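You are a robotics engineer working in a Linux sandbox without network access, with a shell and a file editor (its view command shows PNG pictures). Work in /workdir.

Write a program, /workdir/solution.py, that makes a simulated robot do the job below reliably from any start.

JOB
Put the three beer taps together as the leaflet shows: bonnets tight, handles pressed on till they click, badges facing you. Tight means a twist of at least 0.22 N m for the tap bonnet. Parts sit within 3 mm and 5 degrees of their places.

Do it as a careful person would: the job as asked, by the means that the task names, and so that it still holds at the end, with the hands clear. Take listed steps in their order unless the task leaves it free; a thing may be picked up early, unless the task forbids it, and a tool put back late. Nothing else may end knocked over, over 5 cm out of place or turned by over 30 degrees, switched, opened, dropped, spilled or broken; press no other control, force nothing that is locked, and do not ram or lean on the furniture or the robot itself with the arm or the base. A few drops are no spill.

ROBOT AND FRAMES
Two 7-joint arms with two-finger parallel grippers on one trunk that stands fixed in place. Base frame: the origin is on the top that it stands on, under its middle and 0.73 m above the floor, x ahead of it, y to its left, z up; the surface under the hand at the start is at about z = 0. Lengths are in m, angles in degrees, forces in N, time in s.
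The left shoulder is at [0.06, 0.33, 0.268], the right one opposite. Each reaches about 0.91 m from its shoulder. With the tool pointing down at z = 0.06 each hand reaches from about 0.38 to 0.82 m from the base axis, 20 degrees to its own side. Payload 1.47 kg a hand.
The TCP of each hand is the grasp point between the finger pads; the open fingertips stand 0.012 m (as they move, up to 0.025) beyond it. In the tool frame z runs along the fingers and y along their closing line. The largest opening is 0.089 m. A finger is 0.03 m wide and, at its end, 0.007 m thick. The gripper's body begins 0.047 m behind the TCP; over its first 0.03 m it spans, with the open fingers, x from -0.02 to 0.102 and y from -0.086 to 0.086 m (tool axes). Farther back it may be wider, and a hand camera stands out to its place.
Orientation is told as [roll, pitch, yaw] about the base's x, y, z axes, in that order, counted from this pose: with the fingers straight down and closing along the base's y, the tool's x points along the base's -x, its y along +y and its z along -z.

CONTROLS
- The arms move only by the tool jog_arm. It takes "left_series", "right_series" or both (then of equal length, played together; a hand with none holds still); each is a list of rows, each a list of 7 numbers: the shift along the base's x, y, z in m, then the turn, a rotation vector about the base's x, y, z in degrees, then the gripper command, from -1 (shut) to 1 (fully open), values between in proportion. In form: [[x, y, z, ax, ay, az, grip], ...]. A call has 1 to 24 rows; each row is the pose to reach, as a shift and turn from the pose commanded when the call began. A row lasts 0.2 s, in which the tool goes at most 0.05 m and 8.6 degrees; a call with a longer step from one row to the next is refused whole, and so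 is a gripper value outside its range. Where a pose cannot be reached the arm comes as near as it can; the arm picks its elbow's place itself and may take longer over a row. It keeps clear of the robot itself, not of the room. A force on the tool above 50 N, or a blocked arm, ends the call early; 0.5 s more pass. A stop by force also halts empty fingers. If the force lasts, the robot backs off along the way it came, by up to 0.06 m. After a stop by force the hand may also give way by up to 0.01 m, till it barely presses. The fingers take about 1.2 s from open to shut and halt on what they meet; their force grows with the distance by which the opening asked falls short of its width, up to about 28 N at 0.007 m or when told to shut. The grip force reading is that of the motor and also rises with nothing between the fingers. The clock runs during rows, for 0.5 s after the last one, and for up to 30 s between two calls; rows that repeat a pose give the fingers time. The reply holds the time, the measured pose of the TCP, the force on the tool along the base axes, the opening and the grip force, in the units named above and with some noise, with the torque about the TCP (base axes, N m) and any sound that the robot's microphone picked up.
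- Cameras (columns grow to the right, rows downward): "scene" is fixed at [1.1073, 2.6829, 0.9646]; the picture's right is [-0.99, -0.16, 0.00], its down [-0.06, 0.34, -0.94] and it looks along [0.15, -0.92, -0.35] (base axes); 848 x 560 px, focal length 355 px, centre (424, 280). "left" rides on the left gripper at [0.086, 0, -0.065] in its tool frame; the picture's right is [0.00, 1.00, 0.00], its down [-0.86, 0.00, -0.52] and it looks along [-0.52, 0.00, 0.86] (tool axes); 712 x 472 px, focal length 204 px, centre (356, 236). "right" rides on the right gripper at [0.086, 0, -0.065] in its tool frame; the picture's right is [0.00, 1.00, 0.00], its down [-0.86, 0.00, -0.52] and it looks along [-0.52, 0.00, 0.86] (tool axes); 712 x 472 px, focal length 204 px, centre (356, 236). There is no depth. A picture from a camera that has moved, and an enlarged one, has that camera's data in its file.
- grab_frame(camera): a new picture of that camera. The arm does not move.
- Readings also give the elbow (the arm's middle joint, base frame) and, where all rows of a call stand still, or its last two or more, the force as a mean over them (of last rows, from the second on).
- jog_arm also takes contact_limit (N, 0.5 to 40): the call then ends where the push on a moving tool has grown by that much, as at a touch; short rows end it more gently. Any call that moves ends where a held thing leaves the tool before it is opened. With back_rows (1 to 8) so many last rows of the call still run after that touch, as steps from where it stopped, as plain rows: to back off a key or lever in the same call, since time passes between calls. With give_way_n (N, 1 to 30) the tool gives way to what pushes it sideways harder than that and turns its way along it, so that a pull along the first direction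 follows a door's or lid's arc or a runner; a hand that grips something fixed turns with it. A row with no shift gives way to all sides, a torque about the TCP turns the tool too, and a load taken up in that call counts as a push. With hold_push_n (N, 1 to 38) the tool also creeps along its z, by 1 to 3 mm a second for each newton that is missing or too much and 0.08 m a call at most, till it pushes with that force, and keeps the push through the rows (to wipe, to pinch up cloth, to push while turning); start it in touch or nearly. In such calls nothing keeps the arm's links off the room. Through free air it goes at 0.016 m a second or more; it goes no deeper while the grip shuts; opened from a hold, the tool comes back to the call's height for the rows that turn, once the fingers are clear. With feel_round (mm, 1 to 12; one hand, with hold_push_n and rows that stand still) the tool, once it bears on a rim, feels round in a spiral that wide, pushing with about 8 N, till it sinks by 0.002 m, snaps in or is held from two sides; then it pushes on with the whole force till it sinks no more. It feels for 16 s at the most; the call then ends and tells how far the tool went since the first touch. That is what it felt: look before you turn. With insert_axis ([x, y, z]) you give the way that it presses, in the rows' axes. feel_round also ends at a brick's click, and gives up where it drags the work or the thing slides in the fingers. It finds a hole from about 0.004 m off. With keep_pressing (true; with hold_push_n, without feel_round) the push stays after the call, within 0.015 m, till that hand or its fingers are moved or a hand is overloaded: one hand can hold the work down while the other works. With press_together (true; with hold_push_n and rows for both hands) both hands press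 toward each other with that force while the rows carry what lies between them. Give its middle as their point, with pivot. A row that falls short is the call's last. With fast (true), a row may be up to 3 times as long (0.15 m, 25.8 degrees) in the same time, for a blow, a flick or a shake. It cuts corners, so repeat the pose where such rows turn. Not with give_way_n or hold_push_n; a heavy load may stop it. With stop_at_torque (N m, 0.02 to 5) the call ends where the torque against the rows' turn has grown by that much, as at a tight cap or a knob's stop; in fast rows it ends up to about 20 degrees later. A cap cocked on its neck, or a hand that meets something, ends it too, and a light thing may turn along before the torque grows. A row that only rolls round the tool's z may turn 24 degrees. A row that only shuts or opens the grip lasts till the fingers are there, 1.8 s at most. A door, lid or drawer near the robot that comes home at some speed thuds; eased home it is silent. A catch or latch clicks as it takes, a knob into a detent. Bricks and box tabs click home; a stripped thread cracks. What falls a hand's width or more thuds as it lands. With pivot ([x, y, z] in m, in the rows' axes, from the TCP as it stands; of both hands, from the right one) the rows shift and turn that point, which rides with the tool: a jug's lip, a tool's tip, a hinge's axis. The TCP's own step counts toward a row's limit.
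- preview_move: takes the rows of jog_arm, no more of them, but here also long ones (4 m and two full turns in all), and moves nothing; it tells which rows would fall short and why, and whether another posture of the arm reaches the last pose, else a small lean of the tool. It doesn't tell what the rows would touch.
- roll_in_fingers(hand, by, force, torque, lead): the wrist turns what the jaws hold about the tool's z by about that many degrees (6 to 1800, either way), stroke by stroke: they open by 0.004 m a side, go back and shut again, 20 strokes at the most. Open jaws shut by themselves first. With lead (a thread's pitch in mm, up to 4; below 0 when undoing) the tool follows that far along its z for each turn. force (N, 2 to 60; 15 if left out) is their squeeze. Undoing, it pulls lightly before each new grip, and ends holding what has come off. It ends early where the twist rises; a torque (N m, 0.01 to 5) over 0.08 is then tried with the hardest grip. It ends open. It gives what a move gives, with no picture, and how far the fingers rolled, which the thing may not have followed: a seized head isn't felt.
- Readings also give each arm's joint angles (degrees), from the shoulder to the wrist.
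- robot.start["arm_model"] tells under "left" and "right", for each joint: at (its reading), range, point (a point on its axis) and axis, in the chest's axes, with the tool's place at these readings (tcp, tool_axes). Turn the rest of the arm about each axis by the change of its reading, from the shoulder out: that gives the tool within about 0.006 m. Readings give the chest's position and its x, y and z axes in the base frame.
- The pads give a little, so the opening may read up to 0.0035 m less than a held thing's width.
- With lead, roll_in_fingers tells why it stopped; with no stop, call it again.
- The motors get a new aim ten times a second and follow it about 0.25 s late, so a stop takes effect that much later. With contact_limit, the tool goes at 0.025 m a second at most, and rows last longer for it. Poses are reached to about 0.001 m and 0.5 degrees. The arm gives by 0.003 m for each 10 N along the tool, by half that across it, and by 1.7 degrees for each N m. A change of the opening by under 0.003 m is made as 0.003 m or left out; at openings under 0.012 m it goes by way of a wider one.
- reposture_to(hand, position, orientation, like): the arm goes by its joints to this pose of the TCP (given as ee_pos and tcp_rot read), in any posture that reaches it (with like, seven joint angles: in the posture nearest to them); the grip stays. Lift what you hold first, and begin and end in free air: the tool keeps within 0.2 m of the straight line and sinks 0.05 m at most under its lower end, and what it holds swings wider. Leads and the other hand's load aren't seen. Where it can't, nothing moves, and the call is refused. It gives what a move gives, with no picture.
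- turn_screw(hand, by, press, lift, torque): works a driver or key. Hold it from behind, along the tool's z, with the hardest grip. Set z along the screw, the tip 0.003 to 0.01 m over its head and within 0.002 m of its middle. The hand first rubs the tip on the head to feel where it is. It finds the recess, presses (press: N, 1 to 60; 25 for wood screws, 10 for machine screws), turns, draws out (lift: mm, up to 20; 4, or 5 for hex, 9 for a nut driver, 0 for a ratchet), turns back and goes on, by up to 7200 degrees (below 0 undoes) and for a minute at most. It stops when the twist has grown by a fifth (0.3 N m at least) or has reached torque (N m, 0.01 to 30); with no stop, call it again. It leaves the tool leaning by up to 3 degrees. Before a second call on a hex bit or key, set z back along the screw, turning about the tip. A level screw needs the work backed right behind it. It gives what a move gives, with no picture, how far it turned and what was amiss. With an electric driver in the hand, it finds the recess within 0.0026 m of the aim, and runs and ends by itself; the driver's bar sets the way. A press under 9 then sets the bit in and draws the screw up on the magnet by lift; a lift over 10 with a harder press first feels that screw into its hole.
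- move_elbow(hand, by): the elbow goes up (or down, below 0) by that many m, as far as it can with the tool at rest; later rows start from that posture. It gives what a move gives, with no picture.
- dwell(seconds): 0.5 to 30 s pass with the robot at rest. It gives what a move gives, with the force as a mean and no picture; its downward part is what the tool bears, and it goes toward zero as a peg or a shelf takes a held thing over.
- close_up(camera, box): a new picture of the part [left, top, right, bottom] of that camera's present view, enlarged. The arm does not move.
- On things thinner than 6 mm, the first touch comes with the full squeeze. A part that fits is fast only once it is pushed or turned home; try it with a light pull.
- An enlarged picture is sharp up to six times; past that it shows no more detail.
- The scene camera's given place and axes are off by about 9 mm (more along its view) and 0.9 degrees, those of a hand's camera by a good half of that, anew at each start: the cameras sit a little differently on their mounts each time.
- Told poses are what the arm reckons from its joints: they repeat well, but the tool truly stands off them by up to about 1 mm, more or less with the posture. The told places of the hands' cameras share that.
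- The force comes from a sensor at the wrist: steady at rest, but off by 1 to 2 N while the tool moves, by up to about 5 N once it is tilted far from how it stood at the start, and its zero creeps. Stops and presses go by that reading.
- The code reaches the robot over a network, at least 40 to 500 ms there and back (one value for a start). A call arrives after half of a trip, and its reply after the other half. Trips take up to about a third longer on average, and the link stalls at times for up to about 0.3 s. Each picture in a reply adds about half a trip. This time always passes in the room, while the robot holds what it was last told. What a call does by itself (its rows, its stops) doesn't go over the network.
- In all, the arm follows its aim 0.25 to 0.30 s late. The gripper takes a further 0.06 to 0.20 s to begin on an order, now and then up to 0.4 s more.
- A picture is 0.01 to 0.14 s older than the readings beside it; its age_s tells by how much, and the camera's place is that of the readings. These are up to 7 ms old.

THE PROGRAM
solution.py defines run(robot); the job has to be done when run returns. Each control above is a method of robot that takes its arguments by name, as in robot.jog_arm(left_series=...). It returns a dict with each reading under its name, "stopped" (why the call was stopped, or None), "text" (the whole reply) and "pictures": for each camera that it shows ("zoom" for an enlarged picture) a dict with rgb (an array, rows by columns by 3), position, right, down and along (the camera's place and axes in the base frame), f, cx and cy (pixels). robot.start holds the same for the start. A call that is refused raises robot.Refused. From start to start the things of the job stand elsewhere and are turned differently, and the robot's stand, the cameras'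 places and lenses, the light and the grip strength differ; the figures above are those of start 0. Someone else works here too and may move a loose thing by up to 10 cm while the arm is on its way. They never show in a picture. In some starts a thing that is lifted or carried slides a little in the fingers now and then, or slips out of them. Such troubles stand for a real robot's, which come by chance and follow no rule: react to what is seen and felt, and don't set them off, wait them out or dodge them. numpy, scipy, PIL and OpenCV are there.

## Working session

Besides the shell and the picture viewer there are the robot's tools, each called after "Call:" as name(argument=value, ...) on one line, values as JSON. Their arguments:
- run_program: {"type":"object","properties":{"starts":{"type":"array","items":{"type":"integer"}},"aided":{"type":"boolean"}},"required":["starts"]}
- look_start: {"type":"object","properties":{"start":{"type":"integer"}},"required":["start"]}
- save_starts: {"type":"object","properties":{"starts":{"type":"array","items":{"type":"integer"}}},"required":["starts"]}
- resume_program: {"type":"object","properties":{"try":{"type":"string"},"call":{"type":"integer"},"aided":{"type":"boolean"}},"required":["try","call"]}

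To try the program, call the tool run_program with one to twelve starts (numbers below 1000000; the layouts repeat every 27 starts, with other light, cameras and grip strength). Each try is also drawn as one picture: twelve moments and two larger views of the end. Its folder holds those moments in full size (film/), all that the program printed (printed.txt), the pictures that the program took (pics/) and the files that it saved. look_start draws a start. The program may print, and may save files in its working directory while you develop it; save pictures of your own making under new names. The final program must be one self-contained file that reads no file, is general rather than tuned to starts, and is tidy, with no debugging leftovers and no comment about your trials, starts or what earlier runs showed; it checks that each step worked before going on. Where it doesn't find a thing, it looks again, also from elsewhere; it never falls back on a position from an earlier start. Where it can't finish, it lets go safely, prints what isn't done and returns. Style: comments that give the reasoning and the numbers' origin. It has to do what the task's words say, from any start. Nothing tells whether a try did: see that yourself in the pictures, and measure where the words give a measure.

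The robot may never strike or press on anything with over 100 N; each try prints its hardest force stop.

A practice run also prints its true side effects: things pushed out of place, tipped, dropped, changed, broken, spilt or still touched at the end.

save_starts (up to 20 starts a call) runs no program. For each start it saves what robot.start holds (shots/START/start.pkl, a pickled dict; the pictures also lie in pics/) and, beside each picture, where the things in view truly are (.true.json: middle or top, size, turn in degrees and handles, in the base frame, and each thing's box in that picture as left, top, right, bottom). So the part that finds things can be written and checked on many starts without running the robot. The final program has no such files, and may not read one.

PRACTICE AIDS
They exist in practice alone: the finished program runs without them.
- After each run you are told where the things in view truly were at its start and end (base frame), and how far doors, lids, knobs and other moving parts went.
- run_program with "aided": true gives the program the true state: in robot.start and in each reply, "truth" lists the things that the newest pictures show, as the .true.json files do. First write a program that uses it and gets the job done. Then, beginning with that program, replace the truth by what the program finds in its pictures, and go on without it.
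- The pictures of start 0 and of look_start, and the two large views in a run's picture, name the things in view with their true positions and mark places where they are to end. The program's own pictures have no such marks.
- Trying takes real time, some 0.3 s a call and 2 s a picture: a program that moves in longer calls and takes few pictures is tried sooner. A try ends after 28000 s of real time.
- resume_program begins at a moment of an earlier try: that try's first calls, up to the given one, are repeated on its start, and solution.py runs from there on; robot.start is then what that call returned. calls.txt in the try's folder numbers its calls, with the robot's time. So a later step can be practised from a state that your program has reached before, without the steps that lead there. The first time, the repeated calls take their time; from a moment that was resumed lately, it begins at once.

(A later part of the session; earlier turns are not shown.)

```bash
cd /workdir; cat dev/src/0_head.py dev/src/1_shapes.py
```

```text
"""Put the three beer taps together with the left arm, as the leaflet shows.

The hand camera is first calibrated on the scene itself. The font, the loose parts and the
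leaflet's colours are then found in its pictures, and the parts go on in the leaflet's order:
pistons, seals, bonnets, collars, handles, badges. Each part is measured from close by before it
is taken, is guided home by force, and is looked at again once the fingers are off it. A part that
has gone from its place or out of the fingers is searched for and, if need be, stood up again.

Lengths are in m, angles in degrees and forces in N. Sizes of the parts and of the font were
measured on them in enlarged pictures; those of the robot come from its description and its
arm_model.
"""
import collections
import contextlib
import copy
import functools
import itertools

import cv2
import numpy as np
from scipy.optimize import least_squares
from scipy.spatial.transform import Rotation


# ------------------------------------------------------------------------------------------------
# Geometry
# ------------------------------------------------------------------------------------------------

UP = np.array([0.0, 0.0, 1.0])


def turn(vector):
    """Rotation matrix of a rotation vector in degrees."""
    return Rotation.from_rotvec(np.asarray(vector, float), degrees=True).as_matrix()


def turn_between(start, end):
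    """Rotation vector in degrees that takes the axes start to the axes end."""
    return Rotation.from_matrix(end @ start.T).as_rotvec(degrees=True)


def unit(v):
    return v / np.maximum(np.linalg.norm(v, axis=-1, keepdims=True), 1e-12)


def norm(v):
    return float(np.linalg.norm(v))


def heading(v):
    """The angle of a vector about the vertical, from the base's x."""
    return float(np.degrees(np.arctan2(v[1], v[0])))


def wrapped(angle, near=0.0):
    """The same angle, within half a turn of another."""
    return (angle - near + 180) % 360 - 180 + near


class Pose:
    """A place and three axes (the columns of a matrix)."""

    def __init__(self, place, axes=np.eye(3)):
        self.place = np.array(place, float)
        self.axes = np.array(axes, float)

    def outer(self, points):
        """Points of this frame, told in the frame around it."""
        return np.asarray(points, float) @ self.axes.T + self.place

    def inner(self, points):
        """Points of the frame around it, told in this frame."""
        return (np.asarray(points, float) - self.place) @ self.axes

    def __matmul__(self, other):
        return Pose(self.outer(other.place), self.axes @ other.axes)

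    def inverse(self):
        return Pose(self.inner(np.zeros(3)), self.axes.T)

    def shifted(self, shift):
        return Pose(self.place + shift, self.axes)

    def tilt(self):
        """The angle of the z axis from the vertical."""
        return float(np.degrees(np.arccos(np.clip(self.axes[2, 2], -1, 1))))


def level_grid(middle, half, height, step):
    """Points of a level grid, rows along x and columns along y."""
    xs, ys = (m + np.arange(-h, h + step / 2, step) for m, h in zip(middle, half))
    return np.stack(np.broadcast_arrays(xs[:, None], ys[None], height), -1)


def circle(radius, height, count):
    """Points and tangents of a circle about z."""
    angle = np.linspace(0, 2 * np.pi, count, endpoint=False)
    cos, sin = np.cos(angle), np.sin(angle)
    return np.c_[radius * cos, radius * sin, np.full(count, height)], np.c_[-sin, cos, 0 * sin]


def line(start, end, count):
    """Points and tangents of a straight edge, without its corners."""
    start, end = np.array(start, float), np.array(end, float)
    share = np.linspace(0.12, 0.88, count)[:, None]
    return start + share * (end - start), np.tile(unit(end - start), (count, 1))


def joined(curves):
    return np.vstack([c[0] for c in curves]), np.vstack([c[1] for c in curves])


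# ------------------------------------------------------------------------------------------------
# The things of the job. A part's frame has its origin under its foot and z along its axis.
# ------------------------------------------------------------------------------------------------

class Turned:
    """A turned part, given by its outline as (radius, height) and by what shows as edges.

    circles are crisp from all round, brims are rounded and show only against the background,
    under lists circles seen only from below, sides the heights between which the flank shows,
    and bore the radius and depth of a hollow in the foot.
    """

    def __init__(self, outline, circles, brims=(), under=(), sides=(), bore=(0, 0)):
        self.radii, self.heights = np.array(outline, float).T
        self.height, self.radius = self.heights[-1], self.radii.max()
        self.circles, self.brims, self.under = (
            [circle(r, z, int(24 + 2400 * r)) for r, z in group]
            for group in (circles, brims, under))
        self.sides, self.bore = sides, bore

    def distance(self, points):
        """About how far points are outside the outline; below 0 within it."""
        z = points[..., 2]
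        beside = np.hypot(points[..., 0], points[..., 1]) - np.interp(z, self.heights, self.radii)
        return np.maximum(beside, np.maximum(self.heights[0] - z, z - self.height))

    def contains(self, points):
        radius, z = np.hypot(points[..., 0], points[..., 1]), points[..., 2]
        hollow = (radius < self.bore[0]) & (z < self.bore[1])
        return (self.distance(points) < -1e-5) & ~hollow

    def skin(self):
        """Points on the skin, closer together than a finger is thick, for keeping clear of it."""
        heights = np.linspace(0, self.height, int(2 + self.height / 0.008))
        radii = np.interp(heights, self.heights, self.radii)
        return np.vstack([circle(r, z, 16)[0] for r, z in zip(radii, heights)])

    def curves(self, eye):
        curves = self.circles + self.under * bool(eye[2] < 0)
        for points, tangents in self.brims:
            far = ((eye - points)[:, :2] * points[:, :2]).sum(axis=1) < 0
            outline = far == (eye[2] > points[0, 2])
            curves.append((points[outline], tangents[outline]))
        away, bearing = np.hypot(eye[0], eye[1]), np.arctan2(eye[1], eye[0])
        for low, high in self.sides:
            # A cone's outline lies where its tangent plane passes through the eye.
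            r0, r1 = np.interp([low, high], self.heights, self.radii)
            reach = r0 + (r1 - r0) / (high - low) * (eye[2] - low)
            if abs(reach) < away:
                for angle in bearing + np.array([-1, 1]) * np.arccos(reach / away):
                    out = np.array([np.cos(angle), np.sin(angle), 0])
                    curves.append(line(r0 * out + low * UP, r1 * out + high * UP,
                                       int(4 + 500 * (high - low))))
        return joined(curves)

    def edges(self, eye):
        """Points and tangents of the edges seen from eye, all in the part's own frame."""
        points, tangents = self.curves(eye)
        steps = np.geomspace(0.0003, 0.1, 40)[:, None]
        sight = points[:, None] + steps * unit(eye - points)[:, None]
        seen = ~self.contains(sight).any(axis=1)
        return points[seen], tangents[seen]


class Badge(Turned):
    """A disc on a flat tab; x is the way that the print faces. In a slot the tab does not show."""

    def __init__(self, tab_shows):
        self.height, self.radius, self.middle = 0.079, 0.03, 0.049
        rims = [circle(0.0297, x, 64) for x in (-0.0037, 0.0037)]
        self.circles = [(p[:, [2, 0, 1]] + self.middle * UP, t[:, [2, 0, 1]]) for p, t in rims]
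        ends = [(-0.01, 0.02), (-0.01, 0), (0.01, 0), (0.01, 0.02)]
        tab = [line((x, *a), (x, *b), 10) for x in (-0.003, 0.003) for a, b in zip(ends, ends[1:])]
        self.skin = np.vstack([points[::2] for points, _ in self.circles]
                              + [points[::3] for points, _ in tab])
        self.circles += tab * tab_shows

    def distance(self, points):
        x, y, z = np.moveaxis(points, -1, 0)
        disc = np.maximum(np.hypot(y, z - self.middle) - self.radius, abs(x) - 0.004)
        tab = np.max([abs(x) - 0.0033, abs(y) - 0.0103, -z - 0.0003, z - self.middle], axis=0)
        return np.minimum(disc, tab)

    def contains(self, points):
        # The edges are drawn 0.3 mm inside the outline, as they are rounded.
        return self.distance(points) < -0.0004

    def curves(self, eye):
        curves = list(self.circles)
        away = np.hypot(eye[1], eye[2] - self.middle)
        bearing = np.arctan2(eye[2] - self.middle, eye[1])
        for angle in bearing + np.array([-1, 1]) * np.arccos(min(1, self.radius / away)):
            y, z = self.radius * np.cos(angle), self.middle + self.radius * np.sin(angle)
            curves.append(line([-0.003, y, z], [0.003, y, z], 10))
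        return joined(curves)


class Socket:
    """The top of a badge's socket: its slot and its outer edge, in the plane z = 0."""

    def __init__(self):
        curves = []
        for x, y in ((0.0037, 0.0107), (0.0075, 0.0157)):
            ends = [(-x, -y, 0), (x, -y, 0), (x, y, 0), (-x, y, 0), (-x, -y, 0)]
            curves += [line(a, b, 12) for a, b in zip(ends, ends[1:])]
        self.curves = joined(curves)

    def edges(self, _eye):
        return self.curves


SHAPES = {
    'piston': Turned([(0.008, 0), (0.008, 0.0294), (0.0045, 0.03), (0.0045, 0.075),
                      (0.0033, 0.077)],
                     circles=[(0.008, 0.0083), (0.008, 0.0199), (0.008, 0.0223), (0.0033, 0.077)],
                     brims=[(0.0081, 0.0294)], under=[(0.0074, 0)],
                     sides=[(0.01, 0.0294), (0.034, 0.075)]),
    'seal': Turned([(0.0109, 0), (0.0109, 0.0085), (0.0104, 0.009)],
                   circles=[(0.011, 0.0004), (0.005, 0.009)], brims=[(0.0109, 0.0085)],
                   under=[(0.005, 0)], sides=[(0, 0.0085)]),
    # The bonnet's flank mirrors what is round it, so only its end faces give edges.
    'bonnet': Turned([(0.0174, 0), (0.0174, 0.0204), (0.0168, 0.021)],
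                     circles=[(0.0174, 0.0204), (0.0053, 0.021)],
                     under=[(0.0174, 0), (0.0148, 0), (0.0053, 0.018)], bore=(0.0149, 0.0181)),
    'collar': Turned([(0.01, 0), (0.01, 0.0113), (0.0093, 0.012)],
                     circles=[(0.01, 0.0005), (0.005, 0.012)], brims=[(0.01, 0.0113)],
                     under=[(0.005, 0)], sides=[(0, 0.0113)]),
    'handle': Turned([(0.0087, 0), (0.0089, 0.021), (0.0101, 0.04), (0.0118, 0.06),
                      (0.0125, 0.075), (0.0123, 0.079), (0.009, 0.082)],
                     circles=[(0.0087, 0)], brims=[(0.0123, 0.079)],
                     sides=[(0, 0.021), (0.021, 0.04), (0.04, 0.06), (0.06, 0.075)]),
    'badge': Badge(tab_shows=False),
    'whole badge': Badge(tab_shows=True),
    # Marks to aim at, each with its origin on its top: a piston's stem, a tap's rim, a socket.
    'stem': Turned([(0.0045, -0.022), (0.0045, -0.002), (0.0033, 0)], circles=[(0.0033, 0)],
                   sides=[(-0.012, -0.002)]),
    'rim': Turned([(0.0134, -0.001), (0.0134, 0)], circles=[(0.0134, 0), (0.0084, 0)]),
    'socket': Socket(),
}

# The font's frame has its origin on the counter under the middle tap and x out of its front.
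BOARD = 0.008                           # thickness of the boards that the parts stand on
TRAY = 0.016                            # top of the drip tray
RIM = 0.106                             # height of the taps' open rims
PITCH = 0.09                            # from tap to tap
SOCKET_BACK, SOCKET_TOP = 0.07, 0.117   # a badge's socket: behind its tap, above the counter
STEM_TOP = 0.047                        # a seated piston's end above the rim
COLOURS = ('teal', 'orange', 'purple')


class Part:
    """A part, posed in the base frame or, while it is held, in the tool's."""

    def __init__(self, kind, colour, pose):
        self.kind, self.colour, self.pose = kind, colour, pose
        self.shape = SHAPES[kind]

    def middle(self):
        return self.pose.outer(self.shape.height / 2 * UP)

    def fallen(self):
        """Whether it is tilted further than its stand lets it; a badge's rack has much play."""
        return self.pose.tilt() > (15 if self.kind == 'badge' else 6)

    def extent(self):
        """Half the size of a picture, round the middle, that takes in the part."""
        return max(0.45 * self.shape.height, self.shape.radius) + 0.012

    def surface(self):
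        return self.pose.outer(self.shape.skin)
```

```bash
cd /workdir; cat dev/src/2_vision.py dev/src/3_find.py
```

```text
# ------------------------------------------------------------------------------------------------
# Measuring in pictures
# ------------------------------------------------------------------------------------------------

class Shot:
    """One picture of the hand camera, with the camera's pose corrected for its mount.

    fingers holds the corners of boxes round the fingers, whose part of the picture is left out.
    """

    def __init__(self, picture, mount, fingers=()):
        self.rgb = np.ascontiguousarray(picture['rgb'])
        # The square root evens out the contrast of edges in light and in shade.
        self.soft = cv2.GaussianBlur(16 * np.sqrt(self.rgb.astype(np.float32) + 4), (0, 0), 0.7)
        self.f = picture['f']
        # The told centre counts from the first pixel's corner, OpenCV from its middle.
        self.centre = np.array([picture['cx'], picture['cy']]) - 0.5
        self.size = np.array(self.rgb.shape[1::-1])
        axes = np.array([picture['right'], picture['down'], picture['along']], float).T
        self.told = Pose(picture['position'], Rotation.from_matrix(axes).as_matrix())
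        self.fingers = fingers
        self.correct(mount)

    def correct(self, mount):
        self.camera = self.told @ mount
        self.hidden = self.covered(self.fingers)

    def without_lines(self, pixels):
        """A copy in which light lines thinner than this are wiped out."""
        plain, size = copy.copy(self), 2 * int(pixels / 2) + 1
        brush = cv2.getStructuringElement(cv2.MORPH_ELLIPSE, (size, size))
        plain.soft = cv2.morphologyEx(self.soft, cv2.MORPH_OPEN, brush)
        return plain

    def covered(self, things):
        """A mask of the pixels that these things, each a cloud of points, take up."""
        mask = np.zeros(self.rgb.shape[:2], np.uint8)
        for points in things:
            outline = np.clip(self.pixels(points), -2e4, 2e4).astype(np.int32)
            cv2.fillConvexPoly(mask, cv2.convexHull(outline), 1)
        return mask

    def pixels(self, points):
        inner = self.camera.inner(points)
        return self.centre + self.f * inner[..., :2] / np.maximum(inner[..., 2:], 1e-3)

    def rays(self, pixels):
        flat = (np.asarray(pixels, float) - self.centre) / self.f
        return unit(np.concatenate([flat, np.ones_like(flat[..., :1])], -1)) @ self.camera.axes.T

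    def scale(self, points):
        """Pixels to the metre at these points."""
        return self.f / np.linalg.norm(points - self.camera.place, axis=-1)

    def shows(self, pixels, margin=3):
        inside = ((pixels > margin) & (pixels < self.size - 1 - margin)).all(axis=-1)
        return inside & (self.sample(self.hidden, pixels) == 0)

    def edges(self, shape, pose):
        """A shape's edges in view: the points on it, their pixels and the edges' directions."""
        points, tangents = shape.edges(pose.inner(self.camera.place))
        pixels = self.pixels(pose.outer(points))
        return points, pixels, unit(self.pixels(pose.outer(points + 1e-4 * tangents)) - pixels)

    @staticmethod
    def sample(image, pixels):
        pixels = np.atleast_2d(pixels).astype(np.float32)
        if pixels.ndim == 2:
            return Shot.sample(image, pixels[None])[0]
        return cv2.remap(image, pixels[..., 0], pixels[..., 1], cv2.INTER_LINEAR,
                         borderMode=cv2.BORDER_REPLICATE)


def find_mount(shots):
    """The camera's true pose in its told frame.

    The camera sits some 5 mm and half a degree off its told place, far more than the parts' fits
    allow. The right correction is the one with which the rays to a mark seen in two pictures meet.
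    """
    sift = cv2.SIFT_create(3000, contrastThreshold=0.015, enable_precise_upscale=True)
    marks = []
    for shot in shots:
        keys, looks = sift.detectAndCompute(cv2.cvtColor(shot.rgb, cv2.COLOR_RGB2GRAY), None)
        flat = (np.array([key.pt for key in keys]) - shot.centre) / shot.f
        marks.append((unit(np.c_[flat, np.ones(len(flat))]), looks))
    pairs = []
    for i, j in itertools.combinations(range(len(shots)), 2):
        if norm(shots[i].told.place - shots[j].told.place) > 0.03:
            for best, second in cv2.BFMatcher().knnMatch(marks[i][1], marks[j][1], k=2):
                if best.distance < 0.72 * second.distance:  # the usual test for a unique match
                    pairs.append([i, j, *marks[i][0][best.queryIdx], *marks[j][0][best.trainIdx]])
    pairs = np.array(pairs)
    # The fingers ride with the camera, so their marks stay put in the picture and tell nothing.
    pairs = pairs[np.linalg.norm(pairs[:, 2:5] - pairs[:, 5:8], axis=1) > 0.02]
    first, second = pairs[:, :2].astype(int).T
    told_axes = np.array([shot.told.axes for shot in shots])
    told_eyes = np.array([shot.told.place for shot in shots])
    focal = np.array([shot.f for shot in shots])
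    to_pixels = np.sqrt(2) / np.hypot(1 / focal[first], 1 / focal[second])

    def misses(x):
        """By how many pixels the rays pass each other, for a shift in mm and a turn."""
        axes, eyes = told_axes @ turn(x[3:]), told_eyes + told_axes @ x[:3] / 1000
        a = np.einsum('nij,nj->ni', axes[first], pairs[:, 2:5])
        b = np.einsum('nij,nj->ni', axes[second], pairs[:, 5:8])
        base = unit(eyes[second] - eyes[first])
        spread = (np.cross(base, a) ** 2 + np.cross(base, b) ** 2).sum(axis=1)
        return to_pixels * (np.cross(a, b) * base).sum(axis=1) / np.sqrt(spread)

    def fitted(x):
        for scale in (2, 1, 0.5):
            x = least_squares(misses, x, loss='cauchy', f_scale=scale, max_nfev=30).x
        return x

    # False matches make local minima, so the fit starts from 6 mm to either side as well.
    x = min(map(fitted, np.vstack([np.zeros(6), 6 * np.eye(3, 6), -6 * np.eye(3, 6)])),
            key=lambda x: np.log1p(np.minimum(misses(x) ** 2, 9)).sum())
    return Pose(x[:3] / 1000, turn(x[3:]))


def grain(image, faint):
    """Each pixel's edge as cosine and sine of twice its normal's angle, so that light to dark
    and dark to light count alike. Slopes well under faint count for little, all others as 1."""
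    down, right = cv2.Sobel(image, -1, 0, 1) / 8, cv2.Sobel(image, -1, 1, 0) / 8
    dd, rr, dr = (down * down).sum(-1), (right * right).sum(-1), (down * right).sum(-1)
    return np.dstack([dd - rr, 2 * dr]) / (dd + rr + faint ** 2)[..., None]


def ring_scores(shots, grid, radii):
    """For each point of a level grid, how well circles of these radii about it show."""
    step = grid[1, 0, 0] - grid[0, 0, 0]
    reach = int(max(radii) / step) + 2
    x, y = np.mgrid[-reach:reach + 1, -reach:reach + 1]
    weight = sum(np.exp(-((np.hypot(x, y) - r / step) / 0.9) ** 2) / np.sqrt(r) for r in radii)
    weight, angle = weight / weight.sum(), 2 * np.arctan2(y, x)
    total, count = 0.0, 0.0
    for shot in shots:
        pixels = shot.pixels(grid)
        edges = grain(cv2.GaussianBlur(shot.sample(shot.soft, pixels), (0, 0), 0.6), 6)
        score = (cv2.filter2D(edges[..., 0], -1, weight * np.cos(angle))
                 + cv2.filter2D(edges[..., 1], -1, weight * np.sin(angle)))
        # A view counts in full once it has more than a pixel for each millimetre.
        vote = shot.shows(pixels, 10) * np.minimum(1, shot.scale(grid) / 1200) ** 2
        total, count = total + vote * score, count + vote
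    return total / (count + 0.2)


def peaks(grid, scores, apart, most):
    """The best points of a grid with their scores, no two nearer than apart."""
    scores, found = scores.copy(), []
    for _ in range(most):
        at = np.unravel_index(scores.argmax(), scores.shape)
        found.append((grid[at], float(scores[at])))
        scores[np.linalg.norm(grid - grid[at], axis=-1) < apart] = -np.inf
    return found


def nearest_edges(shot, pixels, along, span):
    """Look across each expected edge for the real one: its pixels, normals, and if it is there."""
    normals = along[:, ::-1] * [-1, 1]
    offsets = np.arange(-np.ceil(span) - 1, np.ceil(span) + 1.1, 0.5)
    across = pixels[:, None] + offsets[:, None] * normals[:, None]
    profile = sum(shot.sample(shot.soft, across + k * along[:, None]) for k in (-1, 0, 1)) / 3
    slope = np.linalg.norm(profile[:, 2:] - profile[:, :-2], axis=2)
    left, mid, right = slope[:, :-2], slope[:, 1:-1], slope[:, 2:]
    offsets = offsets[2:-2]
    # Of the slope's crests the strong and near one wins; a parabola places it between samples.
    merit = np.sqrt(mid) * np.exp(-0.5 * (offsets / span) ** 2) * (mid >= left) * (mid > right)
    best = np.arange(len(merit)), merit.argmax(axis=1)
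    bend = np.minimum(left[best] - 2 * mid[best] + right[best], -1e-6)
    offset = offsets[best[1]] + 0.25 * (left[best] - right[best]) / bend
    # A slope of 4 levels a pixel stands out from the cameras' grain.
    return pixels + offset[:, None] * normals, normals, merit[best] > np.sqrt(4)


def fit_edges(shots, shape, posed, spread, reaches):
    """Fit a shape to the edges in the pictures; gives its pose and the share of edges that fit.

    posed makes a pose from some numbers, and spread tells how far from 0 each is likely to lie.
    Edges are looked for within each of the reaches in turn, so the fit goes from coarse to fine.
    """
    spread = np.array(spread, float)
    x, support = np.zeros(len(spread)), 0.0
    for reach in reaches:
        pose, found, total = posed(x * spread), [], 0
        for shot in shots:
            points, pixels, along = shot.edges(shape, pose)
            span = max(1.5, reach * shot.scale(pose.place))
            edge, normals, there = nearest_edges(shot, pixels, along, span)
            shown = shot.shows(pixels, 6)
            good = shown & there
            total += shown.sum()
            found.append((shot, points[good], edge[good], normals[good], span / 4))

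        def misses(x):
            pose = posed(x * spread)
            return np.concatenate([((shot.pixels(pose.outer(points)) - edge) * normals).sum(1) / fit
                                   for shot, points, edge, normals, fit in found])

        def softened(x):
            """Far misses are other edges, so their pull fades (a Cauchy loss)."""
            miss = misses(x)
            return np.r_[np.sign(miss) * np.sqrt(np.log1p(miss ** 2)), x]

        x = least_squares(softened, x, max_nfev=12).x
        support = (abs(misses(x)) < 1.5).sum() / max(total, 1)
    return posed(x * spread), float(support)


# ------------------------------------------------------------------------------------------------
# Finding the font and the parts that stand ready
# ------------------------------------------------------------------------------------------------

# Middle hue and half width in degrees, and the saturation from which the colour counts. They are
# the parts' own colours, widened for the cameras' colour cast.
HUES = {'teal': (170, 30, 0.2), 'orange': (24, 17, 0.36), 'purple': (292, 30, 0.25),
        'red': (4, 11, 0.5), 'brass': (39, 12, 0.48)}

# Parts known by their ring-shaped top: its colour and the radius of its hole.
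RINGS = {'seal': ('red', 0.005), 'collar': ('brass', 0.005), 'bonnet': ('grey', 0.0053)}

# Least score of a likely place, and least share of the edges, for a part to count as found. A
# real part shows 45 % of its edges and more (the rest mirror or melt into what is behind them).
LEAST_SCORE = {'piston': 0.12, 'seal': 0.2, 'collar': 0.2, 'bonnet': 0.3, 'handle': 0.2,
               'badge': 0.2}
LEAST_SUPPORT = 0.38

# How far to look for edges, step by step, when a place is known roughly and when it is known well.
ROUGH = 0.004, 0.002, 0.0012, 0.0007
FINE = 0.0015, 0.001, 0.0007


def tint(rgb, colour):
    """How much of this colour each pixel has, from 0 to 1."""
    hsv = cv2.cvtColor(rgb.reshape(1, -1, 3).astype(np.float32) / 255, cv2.COLOR_RGB2HSV)
    hue, saturation, value = np.moveaxis(hsv.reshape(rgb.shape), -1, 0)
    if colour == 'grey':
        return np.clip((0.35 - saturation) / 0.1, 0, 1)
    middle, width, least = HUES[colour]
    off = abs(wrapped(hue - middle)) / width
    # The brown counter has the hue of orange, so orange must be vivid as well.
    vivid = saturation * value / (0.4 if colour == 'orange' else 0.12)
    return (np.clip(3 * (1 - off), 0, 1) * np.clip((saturation - least) / 0.12, 0, 1)
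            * np.clip(vivid, 0, 1) ** 2)


def filled(shots, colour, points):
    """How surely each point lies inside a thing of this colour: all views must agree."""
    total, count = 0.0, 0.0
    for shot in shots:
        pixels = shot.pixels(points)
        shown = shot.shows(pixels)
        total = total + shown * np.log(0.1 + 0.9 * tint(shot.sample(shot.rgb, pixels), colour))
        count = count + shown
    return (count >= 2) * np.maximum(np.exp(total / np.maximum(count, 1)) - 0.1, 0) / 0.9


def contrast(image, inside, around):
    """Mean of an image under one mask less its mean under another, at every point."""
    kernel = inside / inside.sum() - around / around.sum()
    return cv2.filter2D(image.astype(np.float32), -1, kernel)


def standing(shots, kind, colour, middle, half, floor):
    """Likely poses of upright parts of a kind on a level surface, with their scores."""
    shape = SHAPES[kind]
    if kind in RINGS:
        colour, hole = RINGS[kind]
        grid = level_grid(middle, half, floor + shape.height, 0.001)
        face = circle((hole + shape.radius) / 2, 0, 16)[0]
        tops = peaks(grid, ring_scores(shots, grid, (hole, shape.radius)), 0.02, 10)
        return [(Pose(top - shape.height * UP),
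                 score * np.sqrt(filled(shots, colour, top + face).mean())) for top, score in tops]
    if kind == 'piston':
        # The end of the stem, right above the shoulder of the body.
        grid = level_grid(middle, half, floor, 0.001)
        scores = (ring_scores(shots, grid + shape.height * UP, (0.0035,))
                  + ring_scores(shots, grid + 0.0295 * UP, (shape.radius,))) / 2
        return [(Pose(foot), score) for foot, score in peaks(grid, scores, 0.01, 12)]
    # A handle and a badge share their colour. Cut level at the badge's middle and near the top,
    # the one is a disc and the other a bar, each with nothing round it.
    grid = level_grid(middle, half, floor, 0.002)
    x, y = np.mgrid[-24:25, -24:25] * 0.002
    waist, top = (filled(shots, colour, grid + z * UP) for z in (0.049, 0.074))
    if kind == 'handle':
        r = np.hypot(x, y)
        scores = (contrast(waist, r < 0.009, (r > 0.016) & (r < 0.028))
                  + contrast(top, r < 0.011, (r > 0.014) & (r < 0.022))) / 2
        return [(Pose(foot), score) for foot, score in peaks(grid, scores, 0.05, 2)]
    found = []
    for yaw in range(-90, 90, 4):
        axes = turn(yaw * UP)
        deep, wide = (abs(x * axes[0, k] + y * axes[1, k]) for k in (0, 1))
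        scores = 0.0
        for cut, half_width in ((waist, 0.028), (top, 0.015)):
            near = (deep < 0.014) & (wide < half_width + 0.012)
            apart = (deep > 0.007) | (wide > half_width + 0.003)
            scores = scores + contrast(cut, (deep < 0.004) & (wide < half_width), near & apart) / 2
        found += [(Pose(foot, axes), score) for foot, score in peaks(grid, scores, 0.05, 2)]
    found.sort(key=lambda f: -f[1])
    return found[:1] + [f for f in found if norm(f[0].place - found[0][0].place) > 0.05][:1]


def refined(shots, kind, pose, reaches=ROUGH):
    """An upright thing's pose fitted to its edges, and the share of them that is there."""
    return fit_edges(shots, SHAPES[kind],
                     lambda x: Pose(pose.place + x[:3], turn(x[3] * UP) @ pose.axes),
                     [0.003, 0.003, 0.003, 4], reaches)


def leaning(shots, kind, pose, tilt):
    """Like refined, but a badge may lean by about tilt, about the middle of its slot."""
    slot = pose.outer(0.008 * UP)

    def posed(x):
        swing = turn((tilt + x[3]) * pose.axes[:, 1] * (kind == 'badge'))
        return Pose(slot + swing @ (pose.place - slot) + x[:3], swing @ pose.axes)

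    return fit_edges(shots, SHAPES[kind], posed, [0.002, 0.002, 0.003, 3], ROUGH)


def find_parts(shots, kind, colour, middle, half, floors):
    """The upright parts of a kind in an area: one of each colour, else up to three."""
    found = []
    for floor in floors:
        for pose, score in standing(shots, kind, colour, middle, half, floor):
            if score > LEAST_SCORE[kind]:
                pose, support = refined(shots, kind, pose, ROUGH if colour else FINE)
                if support > LEAST_SUPPORT and abs(pose.place[2] - floor) < 0.005:
                    found.append((support * score, pose))
    parts = []
    for _, pose in sorted(found, key=lambda f: -f[0]):
        if all(norm(pose.place - part.pose.place) > 0.012 for part in parts):
            parts.append(Part(kind, colour, pose))
    return parts[:1 if colour else 3]


def find_font(shots, middle, half):
    """The font's pose, from three rims in a row with sockets behind them, or None."""
    grid = level_grid(middle, half, RIM, 0.001)
    rings = peaks(grid, ring_scores(shots, grid, (0.0137, 0.0084)), 0.03, 6)
    options = []
    for left, centre, right in itertools.permutations([p for p, s in rings if s > 0.25], 3):
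        if abs(norm(right - left) - 2 * PITCH) < 0.004 and norm(left + right - 2 * centre) < 0.005:
            across = unit(right - left)
            font = Pose((left + centre + right) / 3 - RIM * UP,
                        np.c_[np.cross(across, UP), across, UP])
            sockets = [font @ Pose([-SOCKET_BACK, y, SOCKET_TOP]) for y in (-PITCH, 0, PITCH)]
            options.append((sum(refined(shots, 'socket', s, FINE)[1] for s in sockets), font))
    return max(options, key=lambda o: o[0])[1] if options else None


def read_colours(shot, font):
    """The taps' colours from left to right as the leaflet's drawings show them, or None."""
    # The leaflet lies in shade, so ink is judged against the paper and at an even brightness.
    soft = cv2.GaussianBlur(shot.rgb.astype(np.float32), (0, 0), 0.8)
    height, width = soft.shape[:2]
    ink = soft / np.percentile(soft[height // 3:, width // 4:-width // 4], 70, axis=(0, 1))
    light = ink.max(axis=2)
    even = 200 * ink / (light[..., None] + 0.05)
    blobs = {}
    for colour in COLOURS:
        mask = (tint(even, colour) > 0.5) & (light > 0.12)
        _, _, stats, centres = cv2.connectedComponentsWithStats(mask.astype(np.uint8))
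        blobs[colour] = [(c, area) for c, area in zip(centres, stats[:, 4]) if 15 < area < 4000]
    left, right = shot.pixels(font.outer([[-0.15, -0.1, 0.05], [-0.15, 0.1, 0.05]]))
    votes = {}
    # A drawing of the taps has three blobs of like size, evenly spaced in a row behind the font.
    for order in itertools.permutations(COLOURS):
        for trio in itertools.product(*(blobs[colour] for colour in order)):
            (a, b, c), areas = zip(*trio)
            span = norm(c - a)
            if (max(areas) < 2 * min(areas) and span < 12 * np.sqrt(min(areas))
                    and (c - a) @ unit(right - left) > 0.8 * span
                    and norm(a + c - 2 * b) < 0.2 * span and (shot.rays(b) @ font.axes)[0] < 0):
                votes[order] = votes.get(order, 0) + min(areas)
    return max(votes, key=votes.get) if votes else None


def printed(shot, pose):
    """Whether the face of a badge on its x side bears the print.

    The print has a thin white ring near the rim, over 20 grey levels lighter than the ground on
    either side of it; the back is plain to within the picture's grain.
    """
    rings = [circle(r, 0.004, 60)[0][:, [2, 0, 1]] + SHAPES['badge'].middle * UP
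             for r in np.arange(0.023, 0.0286, 0.0003)]
    pixels = shot.pixels(pose.outer(rings))
    light = shot.sample(shot.rgb, pixels).min(axis=2).astype(float)
    light = light[:, shot.shows(pixels).all(axis=0)]
    ridge = light[4:-4] - np.maximum(light[:-8], light[8:])
    print('   print', light.shape[1], light.shape[1] and np.median(ridge.max(axis=0)))  #dbg
    return light.shape[1] >= 15 and np.median(ridge.max(axis=0)) > 8


# ------------------------------------------------------------------------------------------------
# Finding a part that has fallen or been moved
# ------------------------------------------------------------------------------------------------

# The ways in which a part may rest, as its tilt and its roll about its own axis: first on a level
# floor, then leaning on something. A lying handle rests on its foot and on its thick end, 3 degrees
# off level.
ATTITUDES = {
    'piston': ([(0, 0), (90, 0)], [(tilt, 0) for tilt in (20, 38, 56, 74, 106, 122)]),
    'seal': ([(0, 0), (90, 0)], [(22, 0), (45, 0), (68, 0)]),
    'bonnet': ([(0, 0), (90, 0), (180, 0)], [(tilt, 0) for tilt in (22, 45, 68, 112, 135, 158)]),
    'collar': ([(0, 0), (90, 0)], [(22, 0), (45, 0), (68, 0)]),
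    'handle': ([(0, 0), (87, 0)], [(tilt, 0) for tilt in (20, 38, 56, 72, 102, 118)]),
    'badge': ([(0, 0), (90, 0)],
              [(tilt, roll) for tilt in (75, 90, 105) for roll in (-16, 0, 16)] + [(55, 0), (125, 0)]),
}

# With all poses free to try, other things show up to half of a part's edges by chance.
SURE_SUPPORT = 0.58


def changes(before, after, grid, known):
    """How much each point of a level grid differs between two rounds of the same views.

    known holds clouds of points round things that are known to have come or gone. Shadows and
    reflections change in some views only, so the median over the views is taken.
    """
    cuts = []
    for old, new in zip(before, after):
        # Each is laid on the grid by its own pose, as the arm repeats a pose to half a degree only.
        then, now = old.pixels(grid), new.pixels(grid)
        change = np.linalg.norm(old.sample(old.soft, then) - new.sample(new.soft, now), axis=2)
        explained = cv2.dilate(new.covered(known), np.ones((5, 5), np.uint8))
        counts = old.shows(then) & new.shows(now) & (new.sample(explained, now) == 0)
        # Averaged over about the size of the smallest part.
        total, share = (cv2.GaussianBlur(a.astype(np.float32), (0, 0), 2.5)
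                        for a in (change * counts, counts))
        cuts.append(np.ma.array(total / np.maximum(share, 0.5), mask=share < 0.3))
    cuts = np.ma.array(cuts)
    return np.ma.median(cuts, axis=0).filled(0) * (cuts.count(axis=0) >= 2)


def flat_edges(shots, grid):
    """Where the counter shows an edge from above: of a board, a peg, the tray, or its own."""
    cuts = []
    for shot in shots:
        pixels = shot.pixels(grid)
        cuts.append(np.ma.array(shot.sample(shot.soft, pixels),
                                mask=np.dstack([~shot.shows(pixels)] * 3)))
    # The median wipes out what is tall, which shows at another place in each view.
    plan = cv2.GaussianBlur(np.ma.median(np.ma.array(cuts), axis=0).filled(0), (0, 0), 1)
    # The wood's grain stays under 15 levels from cell to cell; a board's edge has 40 and more.
    steps = cv2.morphologyEx(plan, cv2.MORPH_GRADIENT, np.ones((3, 3)))
    return np.linalg.norm(steps, axis=2) > 25


def resting_poses(shape, attitudes):
    """A part at these tilts and rolls and at all headings, each time with its middle above the
    origin and its lowest point at z = 0."""
    # The end of a long part moves far with its heading, so that is tried in finer steps.
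    step = 6 if shape.height > 0.03 else 12
    poses = []
    for tilt, roll in attitudes:
        headings = range(0, 360, step)
        if tilt % 180 == 0:
            headings = range(0, 180, 10) if isinstance(shape, Badge) else [0]
        for yaw in headings:
            axes = turn(yaw * UP) @ turn([0, tilt, 0]) @ turn(roll * UP)
            middle = axes[:, 2] * shape.height / 2
            poses.append(Pose([-middle[0], -middle[1], -(shape.skin @ axes[2]).min()], axes))
    return poses


def find_fallen(shots, kind, spot, taken):
    """A part that rests in any way near a spot, but with its middle at none of the taken places.

    Gives its pose and the share of its edges that is there.
    """
    shape = SHAPES[kind]
    if kind == 'badge':
        # The white ring of its print, 1.5 mm wide, would be taken for its outline.
        shape = SHAPES['whole badge']
        shots = [shot.without_lines(0.0028 * shot.scale(spot)) for shot in shots]
    grid = level_grid(spot, [0.014 + 0.3 * shape.height] * 2, 0, 0.002).reshape(-1, 3)
    for place in taken:
        grid = grid[np.linalg.norm((grid - place)[:, :2], axis=1) > 0.012]
    # Edges are smeared over 1 mm so that none is missed between the points of the grid.
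    fields = [cv2.GaussianBlur(grain(shot.soft, 2), (0, 0), 0.001 * shot.scale(spot))
              for shot in shots]

    def slid(pose):
        """The pose slid to where its edges show best, and how well that is."""
        total, count = 0.0, 0
        for shot, field in zip(shots, fields):
            points, _, along = (a[::3] for a in shot.edges(shape, pose.shifted(spot * [1, 1, 0])))
            wanted = np.c_[along[:, 0] ** 2 - along[:, 1] ** 2, -2 * along[:, 0] * along[:, 1]]
            seen = shot.sample(field, shot.pixels(grid[:, None] + pose.outer(points)))
            total, count = total + np.einsum('gpk,pk->g', seen, wanted), count + len(points)
        # Dividing by the root favours neither poses with few edges in view nor those with many.
        return total.max() / np.sqrt(count), pose.shifted(grid[total.argmax()])

    def fitted(start):
        middle = start.outer(shape.height / 2 * UP)

        def posed(x):
            swing = turn(x[3:])
            return Pose(middle + x[:3] + swing @ (start.place - middle), swing @ start.axes)

        # The last reach is no finer than the bonnet's flutes are deep.
        pose, support = fit_edges(shots, shape, posed, [0.004] * 3 + [12] * 3,
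                                  (0.004, 0.003, 0.002, 0.0013, 0.001))
        return support * sum(len(shot.edges(shape, pose)[0]) for shot in shots) ** 0.25, support, pose

    found = [(0.0, 0.0, Pose(spot))]
    for attitudes in ATTITUDES[kind] if len(grid) else ():
        likely = [slid(rest.shifted(floor * UP))
                  for rest in resting_poses(shape, attitudes) for floor in (0, BOARD, TRAY)]
        found += [fitted(pose) for _, pose in sorted(likely, key=lambda option: -option[0])[:10]]
        found.sort(key=lambda fit: -fit[0])
        print('   fallen', [('%.2f' % m, '%.2f' % s, int(p.tilt()), int(heading(p.axes[:, 2]))) for m, s, p in found[:4]])  #dbg
        if found[0][1] > SURE_SUPPORT:
            break
    return found[0][2], found[0][1]
```

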